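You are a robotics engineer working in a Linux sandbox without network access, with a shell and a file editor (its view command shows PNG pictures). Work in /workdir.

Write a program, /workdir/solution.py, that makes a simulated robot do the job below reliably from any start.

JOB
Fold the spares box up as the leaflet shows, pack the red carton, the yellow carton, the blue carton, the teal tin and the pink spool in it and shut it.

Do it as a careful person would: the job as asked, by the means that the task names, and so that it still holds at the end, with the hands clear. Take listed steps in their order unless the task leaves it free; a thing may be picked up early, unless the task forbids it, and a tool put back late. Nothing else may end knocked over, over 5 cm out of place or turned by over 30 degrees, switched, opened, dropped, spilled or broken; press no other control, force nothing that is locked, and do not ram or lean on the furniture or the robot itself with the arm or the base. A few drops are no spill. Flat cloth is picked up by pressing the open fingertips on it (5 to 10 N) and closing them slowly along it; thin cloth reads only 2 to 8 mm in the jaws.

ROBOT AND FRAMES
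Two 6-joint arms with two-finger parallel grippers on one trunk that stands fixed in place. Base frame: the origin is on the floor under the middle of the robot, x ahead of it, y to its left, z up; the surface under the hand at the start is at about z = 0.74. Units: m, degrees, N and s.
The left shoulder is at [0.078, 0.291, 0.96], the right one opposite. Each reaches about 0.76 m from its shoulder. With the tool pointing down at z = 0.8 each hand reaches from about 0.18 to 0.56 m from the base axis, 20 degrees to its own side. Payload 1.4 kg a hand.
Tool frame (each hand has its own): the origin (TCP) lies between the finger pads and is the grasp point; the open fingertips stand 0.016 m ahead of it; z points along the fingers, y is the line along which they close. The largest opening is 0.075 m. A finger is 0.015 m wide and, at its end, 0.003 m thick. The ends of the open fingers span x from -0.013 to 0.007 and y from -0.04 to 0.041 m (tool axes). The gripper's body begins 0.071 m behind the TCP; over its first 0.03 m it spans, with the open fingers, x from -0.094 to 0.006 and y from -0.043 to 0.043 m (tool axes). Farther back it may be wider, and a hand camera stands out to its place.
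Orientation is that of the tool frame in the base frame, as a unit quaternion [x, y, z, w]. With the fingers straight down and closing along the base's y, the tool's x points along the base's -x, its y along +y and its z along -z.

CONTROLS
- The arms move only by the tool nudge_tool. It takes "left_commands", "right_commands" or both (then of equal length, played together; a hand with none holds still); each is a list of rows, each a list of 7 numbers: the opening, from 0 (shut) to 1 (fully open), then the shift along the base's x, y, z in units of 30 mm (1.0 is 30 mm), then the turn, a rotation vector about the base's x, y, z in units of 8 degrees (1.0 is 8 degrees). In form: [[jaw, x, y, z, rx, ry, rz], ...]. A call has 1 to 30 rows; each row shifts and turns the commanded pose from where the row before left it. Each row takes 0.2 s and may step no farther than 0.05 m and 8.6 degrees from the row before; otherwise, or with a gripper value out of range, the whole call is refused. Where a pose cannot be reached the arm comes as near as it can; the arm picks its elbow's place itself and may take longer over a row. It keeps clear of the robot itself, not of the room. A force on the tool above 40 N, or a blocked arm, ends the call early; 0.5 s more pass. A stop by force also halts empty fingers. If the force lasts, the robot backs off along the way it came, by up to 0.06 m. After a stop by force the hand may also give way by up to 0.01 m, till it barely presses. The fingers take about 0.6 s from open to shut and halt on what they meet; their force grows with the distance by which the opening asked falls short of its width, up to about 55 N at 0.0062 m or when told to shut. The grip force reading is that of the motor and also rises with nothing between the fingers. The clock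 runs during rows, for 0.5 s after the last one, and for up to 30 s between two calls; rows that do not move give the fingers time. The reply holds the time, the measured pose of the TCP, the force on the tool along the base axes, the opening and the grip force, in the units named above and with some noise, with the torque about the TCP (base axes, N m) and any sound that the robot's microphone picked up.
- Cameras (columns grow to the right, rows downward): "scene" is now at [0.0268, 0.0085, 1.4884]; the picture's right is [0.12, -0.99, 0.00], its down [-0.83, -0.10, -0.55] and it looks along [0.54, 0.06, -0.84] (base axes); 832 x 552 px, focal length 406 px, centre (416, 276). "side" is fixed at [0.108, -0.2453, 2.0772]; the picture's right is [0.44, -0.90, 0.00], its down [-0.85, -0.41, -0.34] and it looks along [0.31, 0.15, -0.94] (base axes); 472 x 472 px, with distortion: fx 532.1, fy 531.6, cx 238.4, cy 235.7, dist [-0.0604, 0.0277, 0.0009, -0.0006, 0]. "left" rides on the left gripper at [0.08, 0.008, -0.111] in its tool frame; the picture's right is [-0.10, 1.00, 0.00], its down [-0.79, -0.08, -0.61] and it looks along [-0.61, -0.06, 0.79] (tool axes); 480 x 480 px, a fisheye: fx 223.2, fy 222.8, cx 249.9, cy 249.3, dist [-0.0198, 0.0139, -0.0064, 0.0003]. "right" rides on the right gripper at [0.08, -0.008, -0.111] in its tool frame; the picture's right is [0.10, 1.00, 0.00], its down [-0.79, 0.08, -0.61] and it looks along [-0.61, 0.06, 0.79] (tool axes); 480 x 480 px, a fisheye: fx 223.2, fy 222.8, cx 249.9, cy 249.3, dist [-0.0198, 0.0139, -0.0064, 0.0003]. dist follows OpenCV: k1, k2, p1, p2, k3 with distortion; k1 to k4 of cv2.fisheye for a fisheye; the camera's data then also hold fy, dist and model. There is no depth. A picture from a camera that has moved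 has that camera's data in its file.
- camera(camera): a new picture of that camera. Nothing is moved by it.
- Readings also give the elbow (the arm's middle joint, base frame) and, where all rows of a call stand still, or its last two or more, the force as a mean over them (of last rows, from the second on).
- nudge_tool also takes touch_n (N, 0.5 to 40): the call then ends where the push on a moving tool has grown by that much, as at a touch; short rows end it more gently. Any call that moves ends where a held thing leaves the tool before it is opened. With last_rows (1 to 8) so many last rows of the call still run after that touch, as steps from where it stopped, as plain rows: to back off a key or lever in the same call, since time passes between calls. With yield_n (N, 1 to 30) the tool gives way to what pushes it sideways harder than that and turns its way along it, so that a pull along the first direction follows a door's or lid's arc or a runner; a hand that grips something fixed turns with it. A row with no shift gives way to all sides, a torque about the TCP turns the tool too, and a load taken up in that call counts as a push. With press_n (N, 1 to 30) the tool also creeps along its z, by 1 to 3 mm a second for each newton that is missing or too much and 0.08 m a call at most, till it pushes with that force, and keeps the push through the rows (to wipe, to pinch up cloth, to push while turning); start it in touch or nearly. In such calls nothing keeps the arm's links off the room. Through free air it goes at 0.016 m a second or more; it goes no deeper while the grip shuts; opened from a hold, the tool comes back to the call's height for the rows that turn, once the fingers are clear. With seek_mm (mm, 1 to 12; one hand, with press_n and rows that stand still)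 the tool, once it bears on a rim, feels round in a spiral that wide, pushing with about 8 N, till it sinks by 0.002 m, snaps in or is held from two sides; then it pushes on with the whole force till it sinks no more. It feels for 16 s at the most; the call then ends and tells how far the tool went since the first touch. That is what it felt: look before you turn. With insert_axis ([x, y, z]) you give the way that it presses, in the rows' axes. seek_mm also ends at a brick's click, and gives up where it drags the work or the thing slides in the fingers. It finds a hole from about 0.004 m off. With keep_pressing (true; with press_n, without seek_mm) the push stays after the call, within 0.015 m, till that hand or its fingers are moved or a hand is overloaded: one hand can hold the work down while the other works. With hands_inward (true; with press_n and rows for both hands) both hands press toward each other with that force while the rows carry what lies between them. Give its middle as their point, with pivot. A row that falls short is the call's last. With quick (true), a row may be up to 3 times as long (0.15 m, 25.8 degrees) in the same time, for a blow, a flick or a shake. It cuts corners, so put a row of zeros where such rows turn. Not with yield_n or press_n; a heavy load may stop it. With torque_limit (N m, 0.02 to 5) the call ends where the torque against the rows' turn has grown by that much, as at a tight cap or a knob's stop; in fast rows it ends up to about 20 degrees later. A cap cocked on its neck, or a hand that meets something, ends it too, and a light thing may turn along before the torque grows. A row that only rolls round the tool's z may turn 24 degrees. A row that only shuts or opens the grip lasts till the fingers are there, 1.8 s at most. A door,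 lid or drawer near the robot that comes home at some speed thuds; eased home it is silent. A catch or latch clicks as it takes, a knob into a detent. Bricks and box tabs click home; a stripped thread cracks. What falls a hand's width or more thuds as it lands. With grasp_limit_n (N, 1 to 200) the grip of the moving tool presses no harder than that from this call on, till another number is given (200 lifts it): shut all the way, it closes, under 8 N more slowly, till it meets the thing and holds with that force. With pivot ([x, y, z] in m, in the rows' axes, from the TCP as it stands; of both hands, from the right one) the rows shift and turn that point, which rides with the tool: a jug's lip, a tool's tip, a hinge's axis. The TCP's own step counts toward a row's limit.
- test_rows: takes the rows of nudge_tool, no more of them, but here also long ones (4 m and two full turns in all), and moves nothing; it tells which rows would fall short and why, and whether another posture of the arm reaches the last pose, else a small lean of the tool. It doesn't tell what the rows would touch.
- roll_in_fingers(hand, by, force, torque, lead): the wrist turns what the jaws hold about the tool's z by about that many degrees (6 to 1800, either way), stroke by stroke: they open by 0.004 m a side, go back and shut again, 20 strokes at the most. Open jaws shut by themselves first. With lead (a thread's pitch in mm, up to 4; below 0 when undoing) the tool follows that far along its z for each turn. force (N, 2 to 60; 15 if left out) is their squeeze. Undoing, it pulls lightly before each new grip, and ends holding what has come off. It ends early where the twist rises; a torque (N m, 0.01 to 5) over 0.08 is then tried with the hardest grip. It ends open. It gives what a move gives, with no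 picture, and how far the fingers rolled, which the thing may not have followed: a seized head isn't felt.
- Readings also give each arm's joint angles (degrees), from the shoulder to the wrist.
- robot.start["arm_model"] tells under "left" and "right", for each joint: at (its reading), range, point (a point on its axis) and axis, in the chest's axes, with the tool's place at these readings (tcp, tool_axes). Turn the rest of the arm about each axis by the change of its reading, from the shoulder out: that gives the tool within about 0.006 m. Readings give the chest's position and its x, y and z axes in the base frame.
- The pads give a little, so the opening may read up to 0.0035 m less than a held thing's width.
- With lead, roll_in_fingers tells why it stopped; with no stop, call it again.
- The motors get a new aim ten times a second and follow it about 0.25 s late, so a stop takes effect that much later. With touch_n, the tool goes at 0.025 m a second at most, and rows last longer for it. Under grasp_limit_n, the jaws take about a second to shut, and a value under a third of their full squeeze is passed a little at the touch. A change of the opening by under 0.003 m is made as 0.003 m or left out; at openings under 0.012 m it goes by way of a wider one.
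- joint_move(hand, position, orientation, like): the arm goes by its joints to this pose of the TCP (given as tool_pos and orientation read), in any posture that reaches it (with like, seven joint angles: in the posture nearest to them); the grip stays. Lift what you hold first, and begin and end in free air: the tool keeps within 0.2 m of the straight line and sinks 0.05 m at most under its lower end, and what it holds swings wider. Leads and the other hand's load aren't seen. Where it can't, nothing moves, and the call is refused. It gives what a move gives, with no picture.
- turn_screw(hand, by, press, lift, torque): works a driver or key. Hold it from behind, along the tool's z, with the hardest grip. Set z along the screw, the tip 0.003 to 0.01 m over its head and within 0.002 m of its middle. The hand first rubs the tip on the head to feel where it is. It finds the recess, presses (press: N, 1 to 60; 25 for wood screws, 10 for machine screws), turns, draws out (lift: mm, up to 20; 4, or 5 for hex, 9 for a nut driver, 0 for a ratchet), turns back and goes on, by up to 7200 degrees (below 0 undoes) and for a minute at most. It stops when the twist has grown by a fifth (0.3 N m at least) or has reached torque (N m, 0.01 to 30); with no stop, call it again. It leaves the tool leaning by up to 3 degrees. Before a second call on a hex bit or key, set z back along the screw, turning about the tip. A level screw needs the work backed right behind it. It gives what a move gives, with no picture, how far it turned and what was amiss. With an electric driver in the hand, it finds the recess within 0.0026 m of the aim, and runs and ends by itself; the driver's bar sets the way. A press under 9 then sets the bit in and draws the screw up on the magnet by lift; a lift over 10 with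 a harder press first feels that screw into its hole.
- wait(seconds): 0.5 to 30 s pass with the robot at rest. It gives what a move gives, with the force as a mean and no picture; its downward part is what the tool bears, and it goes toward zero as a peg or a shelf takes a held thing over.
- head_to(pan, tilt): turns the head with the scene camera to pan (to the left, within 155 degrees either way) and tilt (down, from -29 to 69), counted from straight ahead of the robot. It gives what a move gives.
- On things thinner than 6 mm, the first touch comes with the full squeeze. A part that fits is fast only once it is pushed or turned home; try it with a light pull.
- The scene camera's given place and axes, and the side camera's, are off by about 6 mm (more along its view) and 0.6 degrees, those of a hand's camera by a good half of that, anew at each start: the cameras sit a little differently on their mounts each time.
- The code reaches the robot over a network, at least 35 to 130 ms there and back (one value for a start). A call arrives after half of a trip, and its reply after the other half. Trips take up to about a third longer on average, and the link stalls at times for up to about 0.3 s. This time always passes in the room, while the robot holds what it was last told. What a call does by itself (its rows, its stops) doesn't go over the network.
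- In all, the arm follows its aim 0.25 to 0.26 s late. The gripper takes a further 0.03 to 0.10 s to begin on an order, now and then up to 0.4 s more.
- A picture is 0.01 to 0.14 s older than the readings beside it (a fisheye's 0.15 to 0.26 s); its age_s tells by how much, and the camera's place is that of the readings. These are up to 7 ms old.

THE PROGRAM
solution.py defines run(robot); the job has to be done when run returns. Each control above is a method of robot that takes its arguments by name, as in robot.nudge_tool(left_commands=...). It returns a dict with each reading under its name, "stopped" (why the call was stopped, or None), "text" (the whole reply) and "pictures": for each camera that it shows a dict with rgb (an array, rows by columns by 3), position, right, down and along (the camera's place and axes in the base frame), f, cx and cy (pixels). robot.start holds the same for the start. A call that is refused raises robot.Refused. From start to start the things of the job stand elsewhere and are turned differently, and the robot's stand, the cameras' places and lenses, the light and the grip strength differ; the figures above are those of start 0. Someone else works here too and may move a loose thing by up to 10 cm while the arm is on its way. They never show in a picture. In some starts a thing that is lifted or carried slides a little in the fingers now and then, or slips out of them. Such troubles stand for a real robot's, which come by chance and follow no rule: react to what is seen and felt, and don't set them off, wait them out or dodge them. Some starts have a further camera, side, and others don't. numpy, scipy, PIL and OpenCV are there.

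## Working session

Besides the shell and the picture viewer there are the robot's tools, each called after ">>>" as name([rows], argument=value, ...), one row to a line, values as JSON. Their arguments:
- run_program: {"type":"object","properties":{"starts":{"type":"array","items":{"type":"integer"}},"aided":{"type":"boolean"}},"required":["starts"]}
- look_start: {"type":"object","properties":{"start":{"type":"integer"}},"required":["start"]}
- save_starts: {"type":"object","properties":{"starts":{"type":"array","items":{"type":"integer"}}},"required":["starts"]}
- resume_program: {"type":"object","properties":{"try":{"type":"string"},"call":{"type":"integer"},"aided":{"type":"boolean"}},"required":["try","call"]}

Start 0 reads:
time_s: 0.0
left_tool_pos: [0.2892, 0.167, 1.007]
left_orientation: [-0.001, 1.0, -0.003, -0.001]
left_ft_force: [-0.1, 0.3, 0.6]
left_ft_torque: [-0.04, -0.01, -0.02]
left_grip_width: 0.075
left_grip_force: 0.1
left_joint angles: [25.8, 7.1, 0.0, 90.9, 81.9, 89.7, 25.9]
left_elbow: [0.1071, 0.277, 1.2219]
right_tool_pos: [0.3156, -0.106, 0.9523]
right_orientation: [-0.001, 1.0, 0.001, -0.002]
right_ft_force: [0.0, 1.3, 1.0]
right_ft_torque: [-0.02, 0.01, -0.02]
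right_grip_width: 0.075
right_grip_force: 0.1
right_joint angles: [32.8, 18.9, 0.0, 88.8, 72.4, 89.8, 32.8]
right_elbow: [0.1488, -0.2428, 1.2098]
chest position: [0.0001, 0.0, 0.96]
chest axes: [[1.0, 0.0, 0.0], [0.0, 1.0, 0.0], [0.0, 0.0, 1.0]]
head pan, tilt: [6.7, 56.9]
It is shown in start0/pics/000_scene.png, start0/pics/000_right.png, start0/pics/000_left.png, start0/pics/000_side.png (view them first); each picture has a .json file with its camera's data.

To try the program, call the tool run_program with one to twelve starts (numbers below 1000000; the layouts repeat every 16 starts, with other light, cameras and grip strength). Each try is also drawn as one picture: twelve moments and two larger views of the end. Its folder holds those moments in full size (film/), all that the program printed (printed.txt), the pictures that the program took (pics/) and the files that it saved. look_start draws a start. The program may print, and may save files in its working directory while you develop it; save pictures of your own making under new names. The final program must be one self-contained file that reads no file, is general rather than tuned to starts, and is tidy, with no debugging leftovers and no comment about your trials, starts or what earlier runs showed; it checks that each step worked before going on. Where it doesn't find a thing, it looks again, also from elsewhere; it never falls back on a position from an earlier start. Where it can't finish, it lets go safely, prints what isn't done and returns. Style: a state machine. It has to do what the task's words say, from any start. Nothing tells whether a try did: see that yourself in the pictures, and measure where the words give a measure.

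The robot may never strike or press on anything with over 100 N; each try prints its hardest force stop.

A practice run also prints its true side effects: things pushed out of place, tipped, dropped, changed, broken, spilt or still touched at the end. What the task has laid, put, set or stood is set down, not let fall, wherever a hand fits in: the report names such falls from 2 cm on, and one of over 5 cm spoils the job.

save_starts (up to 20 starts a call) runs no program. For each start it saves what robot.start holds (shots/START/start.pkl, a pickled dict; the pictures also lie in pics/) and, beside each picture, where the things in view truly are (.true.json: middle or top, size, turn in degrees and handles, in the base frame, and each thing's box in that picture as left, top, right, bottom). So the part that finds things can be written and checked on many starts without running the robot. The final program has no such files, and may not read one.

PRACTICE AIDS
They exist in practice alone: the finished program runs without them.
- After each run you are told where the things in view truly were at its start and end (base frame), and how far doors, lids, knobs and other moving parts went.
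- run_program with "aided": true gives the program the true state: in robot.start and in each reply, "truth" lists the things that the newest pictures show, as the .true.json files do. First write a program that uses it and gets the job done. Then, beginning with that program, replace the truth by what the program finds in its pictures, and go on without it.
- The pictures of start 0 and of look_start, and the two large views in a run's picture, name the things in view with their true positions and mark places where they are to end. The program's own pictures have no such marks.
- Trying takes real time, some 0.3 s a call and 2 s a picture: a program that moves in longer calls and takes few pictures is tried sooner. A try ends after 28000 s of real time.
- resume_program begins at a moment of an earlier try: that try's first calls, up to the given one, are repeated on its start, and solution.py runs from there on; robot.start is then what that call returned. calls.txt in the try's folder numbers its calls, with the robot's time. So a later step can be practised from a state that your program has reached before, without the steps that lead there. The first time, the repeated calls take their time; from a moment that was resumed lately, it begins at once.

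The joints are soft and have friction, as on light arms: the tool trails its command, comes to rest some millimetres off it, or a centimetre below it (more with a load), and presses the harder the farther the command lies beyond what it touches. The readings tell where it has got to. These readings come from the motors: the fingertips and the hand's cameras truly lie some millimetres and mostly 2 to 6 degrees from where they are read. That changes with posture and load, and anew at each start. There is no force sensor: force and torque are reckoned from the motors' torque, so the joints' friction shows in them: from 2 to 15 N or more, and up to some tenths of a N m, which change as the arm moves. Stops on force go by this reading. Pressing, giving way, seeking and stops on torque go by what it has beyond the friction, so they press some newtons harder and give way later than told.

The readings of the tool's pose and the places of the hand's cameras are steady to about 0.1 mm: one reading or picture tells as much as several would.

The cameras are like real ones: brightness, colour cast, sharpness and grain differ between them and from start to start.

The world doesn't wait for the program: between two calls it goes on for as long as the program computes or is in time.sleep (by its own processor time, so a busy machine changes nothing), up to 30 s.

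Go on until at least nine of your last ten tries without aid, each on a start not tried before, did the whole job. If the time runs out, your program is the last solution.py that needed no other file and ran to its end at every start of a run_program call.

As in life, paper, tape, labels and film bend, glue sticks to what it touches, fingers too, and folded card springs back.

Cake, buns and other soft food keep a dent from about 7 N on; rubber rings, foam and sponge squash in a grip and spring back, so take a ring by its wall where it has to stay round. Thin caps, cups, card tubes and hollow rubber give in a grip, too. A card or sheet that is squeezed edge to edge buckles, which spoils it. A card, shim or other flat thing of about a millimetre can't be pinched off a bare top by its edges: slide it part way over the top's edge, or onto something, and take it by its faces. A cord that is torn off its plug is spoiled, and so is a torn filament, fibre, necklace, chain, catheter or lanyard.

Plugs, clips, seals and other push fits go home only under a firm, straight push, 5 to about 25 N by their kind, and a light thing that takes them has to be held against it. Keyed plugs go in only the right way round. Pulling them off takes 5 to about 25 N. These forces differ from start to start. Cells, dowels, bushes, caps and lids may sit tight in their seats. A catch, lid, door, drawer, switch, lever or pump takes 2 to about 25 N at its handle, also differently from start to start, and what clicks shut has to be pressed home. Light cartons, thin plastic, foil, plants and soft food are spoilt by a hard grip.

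```bash
cd /workdir; ls -laR . | head -50; cat start0/pics/*.json; nproc; free -g; python3 --version
```

```text
.:
total 16
drwxr-xr-x  4 agent agent 4096 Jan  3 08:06 .
drwxr-xr-x 22 root  root  4096 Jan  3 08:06 ..
drwxr-xr-x  2 agent agent 4096 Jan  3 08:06 pics
drwxr-xr-x  3 agent agent 4096 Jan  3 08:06 start0

./pics:
total 8
drwxr-xr-x 2 agent agent 4096 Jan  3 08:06 .
drwxr-xr-x 4 agent agent 4096 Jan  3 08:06 ..

./start0:
total 12
drwxr-xr-x 3 agent agent 4096 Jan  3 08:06 .
drwxr-xr-x 4 agent agent 4096 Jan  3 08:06 ..
drwxr-xr-x 2 agent agent 4096 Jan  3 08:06 pics

./start0/pics:
total 1600
drwxr-xr-x 2 agent agent   4096 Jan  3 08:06 .
drwxr-xr-x 3 agent agent   4096 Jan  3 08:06 ..
-rw-r--r-- 1 agent agent    275 Jan  1  1970 000_left.json
-rw-r--r-- 1 agent agent 349221 Jan  1  1970 000_left.png
-rw-r--r-- 1 agent agent    275 Jan  1  1970 000_right.json
-rw-r--r-- 1 agent agent 323982 Jan  1  1970 000_right.png
-rw-r--r-- 1 agent agent    197 Jan  1  1970 000_scene.json
-rw-r--r-- 1 agent agent 571610 Jan  1  1970 000_scene.png
-rw-r--r-- 1 agent agent    277 Jan  1  1970 000_side.json
-rw-r--r-- 1 agent agent 360066 Jan  1  1970 000_side.png
{"position": [0.2085, 0.1757, 1.118], "right": [0.0948, 0.9955, -0.004], "down": [0.7881, -0.0726, 0.6113], "along": [0.6082, -0.0611, -0.7914], "f": 223.2, "cx": 249.9, "cy": 249.3, "fy": 222.8, "dist": [-0.0198, 0.0139, -0.0064, 0.0003], "model": "fisheye", "age_s": 0.224}{"position": [0.2357, -0.1148, 1.0632], "right": [-0.1002, 0.995, 0.0034], "down": [0.7887, 0.0774, 0.6099], "along": [0.6065, 0.0637, -0.7925], "f": 223.2, "cx": 249.9, "cy": 249.3, "fy": 222.8, "dist": [-0.0198, 0.0139, -0.0064, 0.0003], "model": "fisheye", "age_s": 0.178}{"position": [0.0268, 0.0085, 1.4884], "right": [0.1162, -0.9932, 0.0],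 "down": [-0.832, -0.0974, -0.5462], "along": [0.5425, 0.0635, -0.8376], "f": 405.7, "cx": 416.0, "cy": 276.0, "age_s": 0.097}{"position": [0.108, -0.2453, 2.0772], "right": [0.4363, -0.8998, 0.0], "down": [-0.8454, -0.4099, -0.3426], "along": [0.3083, 0.1495, -0.9395], "f": 532.1, "cx": 238.4, "cy": 235.7, "fy": 531.6, "dist": [-0.0604, 0.0277, 0.0009, -0.0006, 0], "model": "radial", "age_s": 0.106}2
               total        used        free      shared  buff/cache   available
Mem:               3           0           3           0           0           3
Swap:              0           0           0
Python 3.13.15
```

View /workdir/start0/pics/000_scene.png

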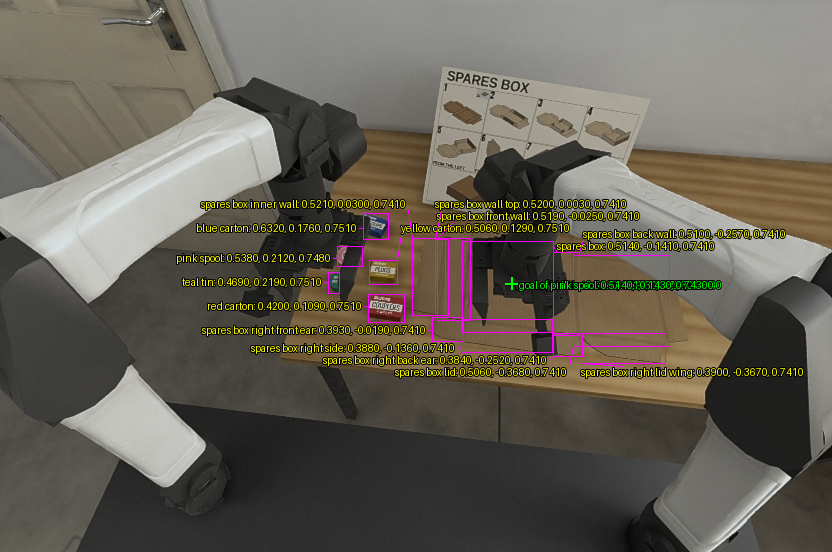

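View /workdir/start0/pics/000_right.png

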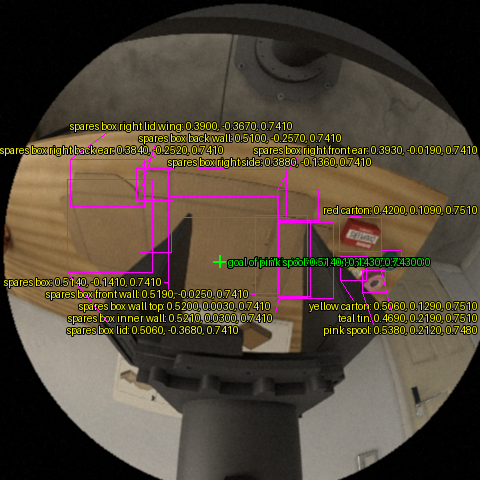

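View /workdir/start0/pics/000_left.png

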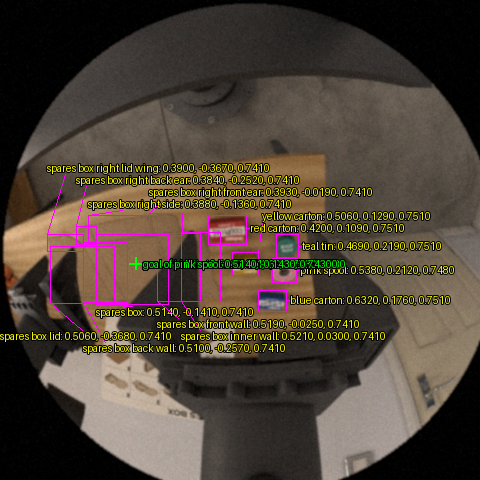

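View /workdir/start0/pics/000_side.png

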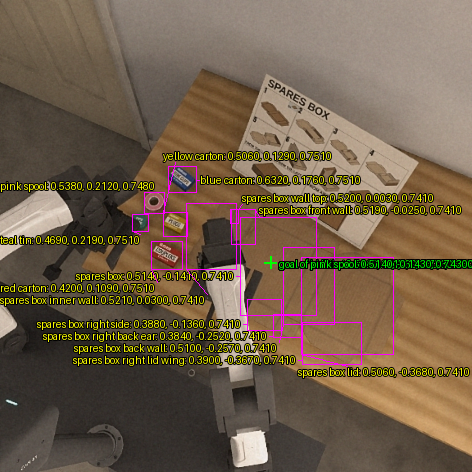

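>>> save_starts(starts=[0,1,2,3,4,5,6,7,8,9,10,11,12,13,14,15])

```text
shots/0: start.pkl, pics/000_scene.true.json, pics/000_right.true.json, pics/000_left.true.json, pics/000_side.true.json
shots/1: start.pkl, pics/000_scene.true.json, pics/000_right.true.json, pics/000_left.true.json, pics/000_side.true.json
shots/2: start.pkl, pics/000_scene.true.json, pics/000_right.true.json, pics/000_left.true.json, pics/000_side.true.json
shots/3: start.pkl, pics/000_scene.true.json, pics/000_right.true.json, pics/000_left.true.json, pics/000_side.true.json
shots/4: start.pkl, pics/000_scene.true.json, pics/000_right.true.json, pics/000_left.true.json, pics/000_side.true.json
shots/5: start.pkl, pics/000_scene.true.json, pics/000_right.true.json, pics/000_left.true.json, pics/000_side.true.json
shots/6: start.pkl, pics/000_scene.true.json, pics/000_right.true.json, pics/000_left.true.json, pics/000_side.true.json
shots/7: start.pkl, pics/000_scene.true.json, pics/000_right.true.json, pics/000_left.true.json, pics/000_side.true.json
shots/8: start.pkl, pics/000_scene.true.json, pics/000_right.true.json, pics/000_left.true.json, pics/000_side.true.json
shots/9: start.pkl, pics/000_scene.true.json, pics/000_right.true.json, pics/000_left.true.json, pics/000_side.true.json
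shots/10: start.pkl, pics/000_scene.true.json, pics/000_right.true.json, pics/000_left.true.json, pics/000_side.true.json
shots/11: start.pkl, pics/000_scene.true.json, pics/000_right.true.json, pics/000_left.true.json, pics/000_side.true.json
shots/12: start.pkl, pics/000_scene.true.json, pics/000_right.true.json, pics/000_left.true.json, pics/000_side.true.json
shots/13: start.pkl, pics/000_scene.true.json, pics/000_right.true.json, pics/000_left.true.json, pics/000_side.true.json
shots/14: start.pkl, pics/000_scene.true.json, pics/000_right.true.json, pics/000_left.true.json, pics/000_side.true.json
shots/15: start.pkl, pics/000_scene.true.json, pics/000_right.true.json, pics/000_left.true.json, pics/000_side.true.json
```

```bash
cd /workdir; ls shots/0 shots/0/pics; cat shots/0/pics/000_scene.true.json; echo; python3 -c "
import pickle
d=pickle.load(open('shots/0/start.pkl','rb'))
for k,v in d.items():
    if k=='pictures':
        for c,p in v.items(): print(c,{a:(b if a!='rgb' else b.shape) for a,b in p.items()})
    else: print(k,repr(v))
"; pip list 2>/dev/null
```

```text
shots/0:
pics
start.pkl

shots/0/pics:
000_left.json
000_left.png
000_left.true.json
000_right.json
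000_right.png
000_right.true.json
000_scene.json
000_scene.png
000_scene.true.json
000_side.json
000_side.png
000_side.true.json
{"time_s": 0.0, "things": [{"name": "spares box", "centre": [0.514, -0.141, 0.741], "size": [0.203, 0.183, 0.003], "yaw": 178.0, "tilt": 0, "foot_top_z": [0.74, 0.743], "box": [462, 241, 553, 332]}, {"name": "red carton", "centre": [0.42, 0.109, 0.751], "size": [0.066, 0.044, 0.022], "yaw": -93.0, "tilt": 0, "foot_top_z": [0.74, 0.762], "box": [368, 294, 404, 322]}, {"name": "spares box inside", "top": [0.514, -0.143, 0.743], "size": [0.176, 0.146], "yaw": 178.0}, {"name": "yellow carton", "centre": [0.506, 0.129, 0.751], "size": [0.052, 0.04, 0.022], "yaw": -91.0, "tilt": 0, "foot_top_z": [0.74, 0.762], "box": [369, 260, 397, 284]}, {"name": "blue carton", "centre": [0.632, 0.176, 0.751], "size": [0.062, 0.042, 0.022], "yaw": -105.0, "tilt": 0, "foot_top_z": [0.74, 0.762], "box": [363, 213, 388, 239]}, {"name": "teal tin", "centre": [0.469, 0.219, 0.751], "size": [0.042, 0.042, 0.022], "yaw": -87.0, "tilt": 0, "foot_top_z": [0.74, 0.762], "box": [328, 272, 339, 293]}, {"name": "pink spool", "centre": [0.538, 0.212, 0.748], "size": [0.054, 0.054, 0.016], "yaw": -97.0, "tilt": 0, "foot_top_z": [0.74, 0.756], "box": [337, 246, 362, 266]}, {"name": "spares box right side", "centre": [0.388, -0.136, 0.741], "moves": "turns", "axis": [0.04, 1.0, 0.0], "pivot": [0.413, -0.137, 0.741], "now": 0.0, "shut_open": [90.0, 0.0], "box": [461, 319, 552, 352]}, {"name": "spares box right front ear", "centre": [0.393, -0.019, 0.741], "handles": [[0.398, 0.004, 0.741]], "moves": "turns", "axis": [1.0, -0.04, 0.0], "pivot": [0.391, -0.048, 0.741], "now": -0.0, "shut_open": [90.0, 0.0], "box": [432, 317, 463, 341]}, {"name": "spares box right back ear", "centre":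 [0.384, -0.252, 0.741], "handles": [[0.388, -0.273, 0.741]], "moves": "turns", "axis": [-1.0, 0.04, 0.0], "pivot": [0.384, -0.225, 0.741], "now": 0.0, "shut_open": [90.0, 0.0], "box": [553, 333, 582, 356]}, {"name": "spares box front wall", "centre": [0.519, -0.025, 0.741], "moves": "turns", "axis": [1.0, -0.04, 0.0], "pivot": [0.518, -0.049, 0.741], "now": -0.0, "shut_open": [90.0, 0.0], "box": [437, 238, 470, 320]}, {"name": "spares box wall top", "centre": [0.52, 0.003, 0.741], "moves": "turns", "axis": [1.0, -0.04, 0.0], "pivot": [0.519, -0.001, 0.741], "now": -0.0, "shut_open": [90.0, 0.0], "box": [435, 239, 448, 315]}, {"name": "spares box inner wall", "centre": [0.521, 0.03, 0.741], "handles": [[0.521, 0.047, 0.741]], "moves": "turns", "axis": [1.0, -0.04, 0.0], "pivot": [0.52, 0.006, 0.741], "now": 0.0, "shut_open": [90.0, 0.0], "box": [412, 238, 445, 315]}, {"name": "spares box back wall", "centre": [0.51, -0.257, 0.741], "moves": "turns", "axis": [-1.0, 0.04, 0.0], "pivot": [0.511, -0.233, 0.741], "now": -0.0, "shut_open": [90.0, 0.0], "box": [553, 252, 579, 335]}, {"name": "spares box right lid wing", "centre": [0.39, -0.367, 0.741], "handles": [[0.376, -0.378, 0.741]], "moves": "turns", "axis": [0.04, 1.0, 0.0], "pivot": [0.409, -0.365, 0.741], "now": 0.0, "shut_open": [90.0, 0.0], "box": [581, 333, 665, 363]}, {"name": "spares box lid", "centre": [0.506, -0.368, 0.741], "moves": "turns", "axis": [-1.0, 0.04, 0.0], "pivot": [0.509, -0.282, 0.741], "now": 0.0, "shut_open": [90.0, 0.0], "box": [573, 255, 669, 346]}]}
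stopped None
text 'time_s: 0.0\nleft_tool_pos: [0.2892, 0.167, 1.007]\nleft_orientation: [-0.001, 1.0, -0.003, -0.001]\nleft_ft_force: [-0.1, 0.3, 0.6]\nleft_ft_torque: [-0.04, -0.01, -0.02]\nleft_grip_width: 0.075\nleft_grip_force: 0.1\nleft_joint angles: [25.8, 7.1, 0.0, 90.9, 81.9, 89.7, 25.9]\nleft_elbow: [0.1071, 0.277, 1.2219]\nright_tool_pos: [0.3156, -0.106, 0.9523]\nright_orientation: [-0.001, 1.0, 0.001, -0.002]\nright_ft_force: [0.0, 1.3, 1.0]\nright_ft_torque: [-0.02, 0.01, -0.02]\nright_grip_width: 0.075\nright_grip_force: 0.1\nright_joint angles: [32.8, 18.9, 0.0, 88.8, 72.4, 89.8, 32.8]\nright_elbow: [0.1488, -0.2428, 1.2098]\nchest position: [0.0001, 0.0, 0.96]\nchest axes: [[1.0, 0.0, 0.0], [0.0, 1.0, 0.0], [0.0, 0.0, 1.0]]\nhead pan, tilt: [6.7, 56.9]'
time_s 0.0
left_tool_pos [0.2892, 0.167, 1.007]
left_orientation [-0.001, 1.0, -0.003, -0.001]
left_ft_force [-0.1, 0.3, 0.6]
left_ft_torque [-0.04, -0.01, -0.02]
left_grip_width 0.075
left_grip_force 0.1
left_joint angles [25.8, 7.1, 0.0, 90.9, 81.9, 89.7, 25.9]
left_elbow [0.1071, 0.277, 1.2219]
right_tool_pos [0.3156, -0.106, 0.9523]
right_orientation [-0.001, 1.0, 0.001, -0.002]
right_ft_force [0.0, 1.3, 1.0]
right_ft_torque [-0.02, 0.01, -0.02]
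right_grip_width 0.075
right_grip_force 0.1
right_joint angles [32.8, 18.9, 0.0, 88.8, 72.4, 89.8, 32.8]
right_elbow [0.1488, -0.2428, 1.2098]
chest position [0.0001, 0.0, 0.96]
chest axes [[1.0, 0.0, 0.0], [0.0, 1.0, 0.0], [0.0, 0.0, 1.0]]
head pan, tilt [6.7, 56.9]
scene {'position': array([0.0268, 0.0085, 1.4884]), 'right': array([ 0.1162, -0.9932,  0.    ]), 'down': array([-0.832 , -0.0974, -0.5462]), 'along': array([ 0.5425,  0.0635, -0.8376]), 'f': 405.7, 'cx': 416.0, 'cy': 276.0, 'age_s': 0.097, 'rgb': (552, 832, 3)}
right {'position': array([ 0.2357, -0.1148,  1.0632]), 'right': array([-0.1002,  0.995 ,  0.0034]), 'down': array([0.7887, 0.0774, 0.6099]), 'along': array([ 0.6065,  0.0637, -0.7925]), 'f': 223.2, 'cx': 249.9, 'cy': 249.3, 'fy': 222.8, 'dist': array([-0.0198,  0.0139, -0.0064,  0.0003]), 'model': 'fisheye', 'age_s': 0.178, 'rgb': (480, 480, 3)}
left {'position': array([0.2085, 0.1757, 1.118 ]), 'right': array([ 0.0948,  0.9955, -0.004 ]), 'down': array([ 0.7881, -0.0726,  0.6113]), 'along': array([ 0.6082, -0.0611, -0.7914]), 'f': 223.2, 'cx': 249.9, 'cy': 249.3, 'fy': 222.8, 'dist': array([-0.0198,  0.0139, -0.0064,  0.0003]), 'model': 'fisheye', 'age_s': 0.224, 'rgb': (480, 480, 3)}
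side {'position': array([ 0.108 , -0.2453,  2.0772]), 'right': array([ 0.4363, -0.8998,  0.    ]), 'down': array([-0.8454, -0.4099, -0.3426]), 'along': array([ 0.3083,  0.1495, -0.9395]), 'f': 532.1, 'cx': 238.4, 'cy': 235.7, 'fy': 531.6, 'dist': array([-0.0604,  0.0277,  0.0009, -0.0006,  0.    ]), 'model': 'radial', 'age_s': 0.106, 'rgb': (472, 472, 3)}
arm_model {'left': {'at': [25.82, 7.12, 0.0, 90.92, 81.94, 89.71, 25.91], 'range': [[-148.0, 173.0], [-88.0, 118.0], [0.0, 0.0], [2.0, 175.0], [-88.0, 88.0], [2.0, 178.0], [-118.0, 118.0]], 'point': [[0.06, 0.3, -0.0409], [0.078, 0.2913, 0.0], [0.078, 0.2913, 0.0], [0.1074, 0.277, 0.262], [0.3334, 0.1677, 0.2871], [0.369, 0.1505, 0.2131], [0.3333, 0.1675, 0.1778]], 'axis': [[0.0, 0.0, -1.0], [0.4356, 0.9002, 0.0], [0.0, 0.0, 0.0], [0.4356, 0.9002, 0.0], [0.4356, 0.9002, 0.0], [0.9002, -0.4356, 0.0003], [0.0019, 0.0046, 1.0]], 'slides': [False, False, False, False, False, False, False], 'tcp': [0.2891, 0.1669, 0.0469], 'tool_axes': [[-1.0, -0.0016, 0.0019], [-0.0016, 1.0, -0.0046], [-0.0019, -0.0046, -1.0]]}, 'right': {'at': [32.84, 18.95, 0.0, 88.77, 72.39, 89.77, 32.76], 'range': [[-148.0, 173.0], [-88.0, 118.0], [0.0, 0.0], [2.0, 175.0], [-88.0, 88.0], [2.0, 178.0], [-118.0, 118.0]], 'point': [[0.06, -0.3, -0.0409], [0.0768, -0.2891, 0.0], [0.0768, -0.2891, 0.0], [0.1488, -0.2426, 0.2497], [0.3602, -0.1062, 0.2323], [0.3933, -0.0848, 0.1582], [0.36, -0.1062, 0.123]], 'axis': [[0.0, 0.0, 1.0], [-0.5423, 0.8402, 0.0], [0.0, 0.0, 0.0], [-0.5423, 0.8402, 0.0], [-0.5423, 0.8402, 0.0], [-0.8402, -0.5423, 0.0019], [-0.0037, 0.0023, -1.0]], 'slides': [False, False, False, False, False, False, False], 'tcp': [0.3155, -0.1059, -0.0078], 'tool_axes': [[-1.0, -0.0014, 0.0037], [-0.0014, 1.0, 0.0023], [-0.0037, 0.0023, -1.0]]}}
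```

```bash
cd /workdir; python3 -c "
import pickle,json,glob
for s in range(16):
    d=pickle.load(open(f'shots/{s}/start.pkl','rb'))
    th={}
    for f in glob.glob(f'shots/{s}/pics/*.true.json'):
        for t in json.load(open(f))['things']: th[t['name']]=t
    print('==',s,d['left_tool_pos'],d['right_tool_pos'],d['chest position'],d['head pan, tilt'],list(d['pictures']), d['pictures']['scene']['f'], d['pictures']['scene']['rgb'].shape, d['pictures']['left']['f'],d['pictures']['left']['rgb'].shape, d['pictures']['left'].get('model'))
    for n,t in th.items():
        if 'moves' not in t: print('  ',n,t.get('centre',t.get('top')),t['size'],t['yaw'],t.get('tilt'))
    print('  ',[n[11:] for n,t in th.items() if 'moves' in t])
"
python3 -c "
from PIL import Image
W=Image.new('RGB',(832*2,552*2))
for k in range(4):
  for i in range(4):
    im=Image.open(f'/workdir/shots/{k*4+i}/pics/000_scene.png'); W.paste(im,((i%2)*832,(i//2)*552))
  W.save(f'/tmp/m{k}.png')
"; python3 -c "import cv2,scipy,numpy;print(cv2.__version__,scipy.__version__,numpy.__version__)"; python3 -c "import matplotlib"; python3 -c "import mujoco"; which gcc
```

```text
== 0 [0.2892, 0.167, 1.007] [0.3156, -0.106, 0.9523] [0.0001, 0.0, 0.96] [6.7, 56.9] ['scene', 'right', 'left', 'side'] 405.7 (552, 832, 3) 223.2 (480, 480, 3) fisheye
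   spares box [0.514, -0.141, 0.741] [0.203, 0.183, 0.003] 178.0 0
   red carton [0.42, 0.109, 0.751] [0.066, 0.044, 0.022] -93.0 0
   spares box inside [0.514, -0.143, 0.743] [0.176, 0.146] 178.0 None
   yellow carton [0.506, 0.129, 0.751] [0.052, 0.04, 0.022] -91.0 0
   blue carton [0.632, 0.176, 0.751] [0.062, 0.042, 0.022] -105.0 0
   teal tin [0.469, 0.219, 0.751] [0.042, 0.042, 0.022] -87.0 0
   pink spool [0.538, 0.212, 0.748] [0.054, 0.054, 0.016] -97.0 0
   ['right side', 'right front ear', 'right back ear', 'front wall', 'wall top', 'inner wall', 'back wall', 'right lid wing', 'lid']
== 1 [0.2924, 0.1586, 0.9738] [0.2656, -0.0538, 0.9526] [-0.0, -0.0, 0.9601] [10.2, 60.7] ['scene', 'right', 'left', 'side'] 338.8 (552, 832, 3) 223.2 (480, 480, 3) fisheye
   spares box [0.468, -0.151, 0.741] [0.203, 0.183, 0.003] -179.0 0
   red carton [0.32, 0.16, 0.751] [0.066, 0.044, 0.022] -66.0 0
   spares box inside [0.468, -0.152, 0.743] [0.176, 0.146] -179.0 None
   yellow carton [0.444, 0.179, 0.751] [0.052, 0.04, 0.022] -77.0 0
   blue carton [0.558, 0.137, 0.751] [0.062, 0.042, 0.022] -65.0 0
   teal tin [0.356, 0.261, 0.751] [0.042, 0.042, 0.022] -65.0 0
   pink spool [0.491, 0.278, 0.748] [0.054, 0.054, 0.016] -62.0 0
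   ['right front ear', 'right side', 'front wall', 'wall top', 'inner wall', 'right back ear', 'back wall', 'left front ear', 'left side']
== 2 [0.3014, 0.252, 0.9856] [0.269, -0.0459, 0.9521] [0.0, 0.0002, 0.9601] [13.0, 68.8] ['scene', 'right', 'left', 'side'] 311.9 (552, 832, 3) 223.2 (480, 480, 3) fisheye
   spares box [0.495, -0.096, 0.741] [0.203, 0.183, 0.003] -175.0 0
   red carton [0.392, 0.19, 0.751] [0.066, 0.044, 0.022] -72.0 0
   spares box inside [0.495, -0.098, 0.743] [0.176, 0.146] -175.0 None
   yellow carton [0.468, 0.182, 0.751] [0.052, 0.04, 0.022] -104.0 0
   blue carton [0.556, 0.165, 0.751] [0.062, 0.042, 0.022] -125.0 0
   teal tin [0.44, 0.273, 0.751] [0.042, 0.042, 0.022] -89.0 0
   pink spool [0.574, 0.274, 0.748] [0.054, 0.054, 0.016] -110.0 0
   ['right front ear', 'right side', 'right back ear', 'front wall', 'wall top', 'inner wall', 'back wall', 'right lid wing', 'left front ear']
== 3 [0.343, 0.1934, 0.9524] [0.2523, -0.1013, 1.0172] [-0.0, -0.0001, 0.96] [-9.2, 61.2] ['scene', 'right', 'left', 'side'] 352.7 (552, 832, 3) 223.2 (480, 480, 3) fisheye
   spares box [0.398, -0.147, 0.741] [0.203, 0.183, 0.003] 167.0 0
   red carton [0.271, 0.109, 0.751] [0.066, 0.044, 0.022] -90.0 0
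   spares box inside [0.398, -0.149, 0.743] [0.176, 0.146] 167.0 None
   yellow carton [0.364, 0.141, 0.751] [0.052, 0.04, 0.022] -80.0 0
   blue carton [0.513, 0.09, 0.751] [0.062, 0.042, 0.022] -108.0 0
   teal tin [0.359, 0.225, 0.751] [0.042, 0.042, 0.022] -117.0 0
   pink spool [0.44, 0.189, 0.748] [0.054, 0.054, 0.016] -122.0 0
   ['right side', 'inner wall', 'right front ear', 'wall top', 'right back ear', 'front wall', 'back wall', 'right lid wing', 'left front ear']
== 4 [0.322, 0.2233, 0.9517] [0.2709, -0.0359, 0.9975] [0.0, -0.0001, 0.9603] [8.8, 59.6] ['scene', 'right', 'left', 'side'] 348.7 (552, 832, 3) 223.2 (480, 480, 3) fisheye
   spares box [0.488, -0.106, 0.741] [0.203, 0.183, 0.003] -176.0 0
   red carton [0.311, 0.168, 0.751] [0.066, 0.044, 0.022] -63.0 0
   spares box inside [0.488, -0.108, 0.743] [0.176, 0.146] -176.0 None
   yellow carton [0.435, 0.168, 0.751] [0.052, 0.04, 0.022] -76.0 0
   blue carton [0.58, 0.209, 0.751] [0.062, 0.042, 0.022] -82.0 0
   teal tin [0.385, 0.277, 0.751] [0.042, 0.042, 0.022] -98.0 0
   pink spool [0.479, 0.255, 0.748] [0.054, 0.054, 0.016] -82.0 0
   ['right front ear', 'right side', 'inner wall', 'wall top', 'front wall', 'right back ear', 'back wall', 'left front ear', 'right lid wing']
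== 5 [0.3086, 0.1254, 0.9535] [0.2922, -0.1619, 1.0101] [-0.0001, 0.0001, 0.96] [-18.1, 61.7] ['scene', 'right', 'left', 'side'] 312.5 (552, 832, 3) 223.2 (480, 480, 3) fisheye
   spares box [0.452, -0.274, 0.741] [0.203, 0.183, 0.003] 175.0 0
   red carton [0.325, 0.064, 0.751] [0.066, 0.044, 0.022] -63.0 0
   spares box inside [0.452, -0.276, 0.743] [0.176, 0.146] 175.0 None
   yellow carton [0.418, 0.035, 0.751] [0.052, 0.04, 0.022] -88.0 0
   blue carton [0.536, 0.047, 0.751] [0.062, 0.042, 0.022] -92.0 0
   teal tin [0.414, 0.126, 0.751] [0.042, 0.042, 0.022] -110.0 0
   pink spool [0.499, 0.175, 0.748] [0.054, 0.054, 0.016] -85.0 0
   ['right front ear', 'right side', 'front wall', 'wall top', 'inner wall', 'right back ear', 'back wall', 'left front ear', 'left side']
== 6 [0.3177, 0.2321, 0.9515] [0.2709, -0.0346, 0.9851] [-0.0002, 0.0001, 0.9601] [3.3, 60.8] ['scene', 'right', 'left', 'side'] 337.0 (552, 832, 3) 223.2 (480, 480, 3) fisheye
   spares box [0.45, -0.1, 0.741] [0.203, 0.183, 0.003] 170.0 0
   red carton [0.325, 0.161, 0.751] [0.066, 0.044, 0.022] -89.0 0
   spares box inside [0.45, -0.102, 0.743] [0.176, 0.146] 170.0 None
   yellow carton [0.414, 0.178, 0.751] [0.052, 0.04, 0.022] -103.0 0
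   blue carton [0.528, 0.202, 0.751] [0.062, 0.042, 0.022] -96.0 0
   teal tin [0.364, 0.268, 0.751] [0.042, 0.042, 0.022] -100.0 0
   pink spool [0.458, 0.274, 0.748] [0.054, 0.054, 0.016] -93.0 0
   ['right side', 'right front ear', 'right back ear', 'inner wall', 'front wall', 'wall top', 'back wall', 'right lid wing', 'left side']
== 7 [0.3076, 0.1277, 1.0079] [0.3516, -0.1794, 0.953] [0.0, -0.0001, 0.96] [-7.9, 66.1] ['scene', 'right', 'left', 'side'] 392.2 (552, 832, 3) 223.2 (480, 480, 3) fisheye
   spares box [0.334, -0.203, 0.741] [0.203, 0.183, 0.003] 167.0 0
   red carton [0.244, 0.022, 0.751] [0.066, 0.044, 0.022] -124.0 0
   spares box inside [0.333, -0.204, 0.743] [0.176, 0.146] 167.0 None
   yellow carton [0.354, 0.028, 0.751] [0.052, 0.04, 0.022] -74.0 0
   blue carton [0.465, 0.059, 0.751] [0.062, 0.042, 0.022] -90.0 0
   teal tin [0.328, 0.123, 0.751] [0.042, 0.042, 0.022] -79.0 0
   pink spool [0.402, 0.114, 0.748] [0.054, 0.054, 0.016] -91.0 0
   ['front wall', 'left side', 'wall top', 'right side', 'back wall', 'inner wall', 'left front ear', 'right front ear', 'left back ear']
== 8 [0.2899, 0.1656, 1.0149] [0.324, -0.0817, 0.9522] [0.0001, 0.0, 0.9601] [-2.8, 59.4] ['scene', 'right', 'left', 'side'] 421.3 (552, 832, 3) 223.2 (480, 480, 3) fisheye
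   spares box [0.494, -0.167, 0.741] [0.203, 0.183, 0.003] 166.0 0
   red carton [0.358, 0.141, 0.751] [0.066, 0.044, 0.022] -77.0 0
   spares box inside [0.494, -0.169, 0.743] [0.176, 0.146] 166.0 None
   yellow carton [0.459, 0.153, 0.751] [0.052, 0.04, 0.022] -86.0 0
   blue carton [0.556, 0.129, 0.751] [0.062, 0.042, 0.022] -61.0 0
   teal tin [0.435, 0.221, 0.751] [0.042, 0.042, 0.022] -83.0 0
   pink spool [0.554, 0.216, 0.748] [0.054, 0.054, 0.016] -97.0 0
   ['right side', 'right front ear', 'right back ear', 'front wall', 'wall top', 'inner wall', 'back wall', 'right lid wing', 'left side']
== 9 [0.3617, 0.1608, 0.9529] [0.3053, -0.1344, 0.9797] [0.0001, -0.0001, 0.9601] [0.2, 60.0] ['scene', 'right', 'left', 'side'] 396.6 (552, 832, 3) 223.2 (480, 480, 3) fisheye
   spares box [0.452, -0.171, 0.741] [0.203, 0.183, 0.003] 169.0 0
   red carton [0.33, 0.105, 0.751] [0.066, 0.044, 0.022] -77.0 0
   spares box inside [0.452, -0.173, 0.743] [0.176, 0.146] 169.0 None
   yellow carton [0.48, 0.12, 0.751] [0.052, 0.04, 0.022] -77.0 0
   blue carton [0.57, 0.095, 0.751] [0.062, 0.042, 0.022] -86.0 0
   teal tin [0.419, 0.197, 0.751] [0.042, 0.042, 0.022] -60.0 0
   pink spool [0.508, 0.221, 0.748] [0.054, 0.054, 0.016] -94.0 0
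   ['right side', 'right front ear', 'right back ear', 'inner wall', 'front wall', 'back wall', 'wall top', 'right lid wing', 'left side']
== 10 [0.293, 0.2621, 0.9523] [0.2696, -0.0389, 0.9526] [0.0001, 0.0001, 0.96] [-7.1, 68.8] ['scene', 'right', 'left', 'side'] 313.6 (552, 832, 3) 223.2 (480, 480, 3) fisheye
   spares box [0.389, -0.111, 0.741] [0.203, 0.183, 0.003] 166.0 0
   red carton [0.27, 0.18, 0.751] [0.066, 0.044, 0.022] -78.0 0
   spares box inside [0.389, -0.113, 0.743] [0.176, 0.146] 166.0 None
   yellow carton [0.358, 0.161, 0.751] [0.052, 0.04, 0.022] -92.0 0
   blue carton [0.455, 0.184, 0.751] [0.062, 0.042, 0.022] -76.0 0
   teal tin [0.292, 0.279, 0.751] [0.042, 0.042, 0.022] -118.0 0
   pink spool [0.375, 0.255, 0.748] [0.054, 0.054, 0.016] -81.0 0
   ['right side', 'right front ear', 'right back ear', 'front wall', 'wall top', 'inner wall', 'back wall', 'left side', 'right lid wing']
== 11 [0.2545, 0.471, 0.972] [0.3626, -0.1584, 0.9521] [-0.0001, -0.0001, 0.96] [6.2, 62.3] ['scene', 'right', 'left', 'side'] 387.3 (552, 832, 3) 223.2 (480, 480, 3) fisheye
   spares box [0.439, -0.161, 0.741] [0.203, 0.183, 0.003] -179.0 0
   red carton [0.283, 0.11, 0.751] [0.066, 0.044, 0.022] -91.0 0
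   spares box inside [0.439, -0.163, 0.743] [0.176, 0.146] -179.0 None
   yellow carton [0.372, 0.09, 0.751] [0.052, 0.04, 0.022] -105.0 0
   blue carton [0.527, 0.086, 0.751] [0.062, 0.042, 0.022] -97.0 0
   teal tin [0.365, 0.164, 0.751] [0.042, 0.042, 0.022] -97.0 0
   pink spool [0.477, 0.172, 0.748] [0.054, 0.054, 0.016] -100.0 0
   ['right side', 'right back ear', 'right front ear', 'back wall', 'front wall', 'wall top', 'inner wall', 'left side', 'left back ear']
== 12 [0.2828, 0.4305, 0.9886] [0.2935, -0.1599, 0.9852] [0.0, -0.0001, 0.9602] [-14.6, 64.1] ['scene', 'right', 'left', 'side'] 411.2 (552, 832, 3) 223.2 (480, 480, 3) fisheye
   spares box [0.499, -0.279, 0.741] [0.203, 0.183, 0.003] 164.0 0
   red carton [0.364, -0.008, 0.751] [0.066, 0.044, 0.022] -109.0 0
   spares box inside [0.499, -0.28, 0.743] [0.176, 0.146] 164.0 None
   yellow carton [0.509, 0.046, 0.751] [0.052, 0.04, 0.022] -110.0 0
   blue carton [0.609, -0.011, 0.751] [0.062, 0.042, 0.022] -81.0 0
   teal tin [0.421, 0.096, 0.751] [0.042, 0.042, 0.022] -119.0 0
   pink spool [0.546, 0.124, 0.748] [0.054, 0.054, 0.016] -99.0 0
   ['right side', 'right front ear', 'right back ear', 'front wall', 'wall top', 'inner wall', 'back wall', 'right lid wing', 'left side']
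== 13 [0.316, 0.5358, 0.9537] [0.3189, -0.0986, 0.9525] [-0.0, -0.0001, 0.96] [-9.2, 60.8] ['scene', 'right', 'left', 'side'] 371.2 (552, 832, 3) 223.2 (480, 480, 3) fisheye
   spares box [0.452, -0.198, 0.741] [0.203, 0.183, 0.003] 168.0 0
   red carton [0.317, 0.13, 0.751] [0.066, 0.044, 0.022] -77.0 0
   spares box inside [0.451, -0.2, 0.743] [0.176, 0.146] 168.0 None
   yellow carton [0.456, 0.123, 0.751] [0.052, 0.04, 0.022] -89.0 0
   blue carton [0.563, 0.09, 0.751] [0.062, 0.042, 0.022] -109.0 0
   teal tin [0.412, 0.198, 0.751] [0.042, 0.042, 0.022] -73.0 0
   pink spool [0.49, 0.212, 0.748] [0.054, 0.054, 0.016] -100.0 0
   ['right front ear', 'right side', 'front wall', 'wall top', 'right back ear', 'inner wall', 'back wall', 'left front ear', 'left side']
== 14 [0.3144, 0.1175, 0.9525] [0.2551, -0.0953, 1.018] [0.0, 0.0, 0.9601] [-17.9, 66.7] ['scene', 'right', 'left', 'side'] 327.5 (552, 832, 3) 223.2 (480, 480, 3) fisheye
   spares box [0.348, -0.234, 0.741] [0.203, 0.183, 0.003] 179.0 0
   red carton [0.229, 0.063, 0.751] [0.066, 0.044, 0.022] -99.0 0
   spares box inside [0.348, -0.235, 0.743] [0.176, 0.146] 179.0 None
   yellow carton [0.339, 0.069, 0.751] [0.052, 0.04, 0.022] -97.0 0
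   blue carton [0.427, 0.086, 0.751] [0.062, 0.042, 0.022] -105.0 0
   teal tin [0.272, 0.161, 0.751] [0.042, 0.042, 0.022] -117.0 0
   pink spool [0.36, 0.175, 0.748] [0.054, 0.054, 0.016] -87.0 0
   ['right front ear', 'inner wall', 'wall top', 'front wall', 'right side', 'left front ear', 'right back ear', 'left side', 'back wall']
== 15 [0.3123, 0.1224, 1.0009] [0.3367, -0.2068, 0.9873] [-0.0001, -0.0002, 0.9601] [-11.3, 62.0] ['scene', 'right', 'left', 'side'] 352.5 (552, 832, 3) 223.2 (480, 480, 3) fisheye
   spares box [0.413, -0.247, 0.741] [0.203, 0.183, 0.003] 170.0 0
   red carton [0.326, 0.074, 0.751] [0.066, 0.044, 0.022] -84.0 0
   spares box inside [0.413, -0.249, 0.743] [0.176, 0.146] 170.0 None
   yellow carton [0.417, 0.09, 0.751] [0.052, 0.04, 0.022] -68.0 0
   blue carton [0.488, 0.055, 0.751] [0.062, 0.042, 0.022] -92.0 0
   teal tin [0.322, 0.175, 0.751] [0.042, 0.042, 0.022] -80.0 0
   pink spool [0.418, 0.175, 0.748] [0.054, 0.054, 0.016] -83.0 0
   ['right side', 'right front ear', 'front wall', 'right back ear', 'wall top', 'back wall', 'inner wall', 'left side', 'left front ear']
4.12.0 1.16.1 2.3.5Traceback (most recent call last):
  File "<string>", line 1, in <module>
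    import matplotlib
ModuleNotFoundError: No module named 'matplotlib'
which: no gcc in (/usr/local/sbin:/usr/local/bin:/usr/sbin:/usr/bin:/sbin:/bin)
```

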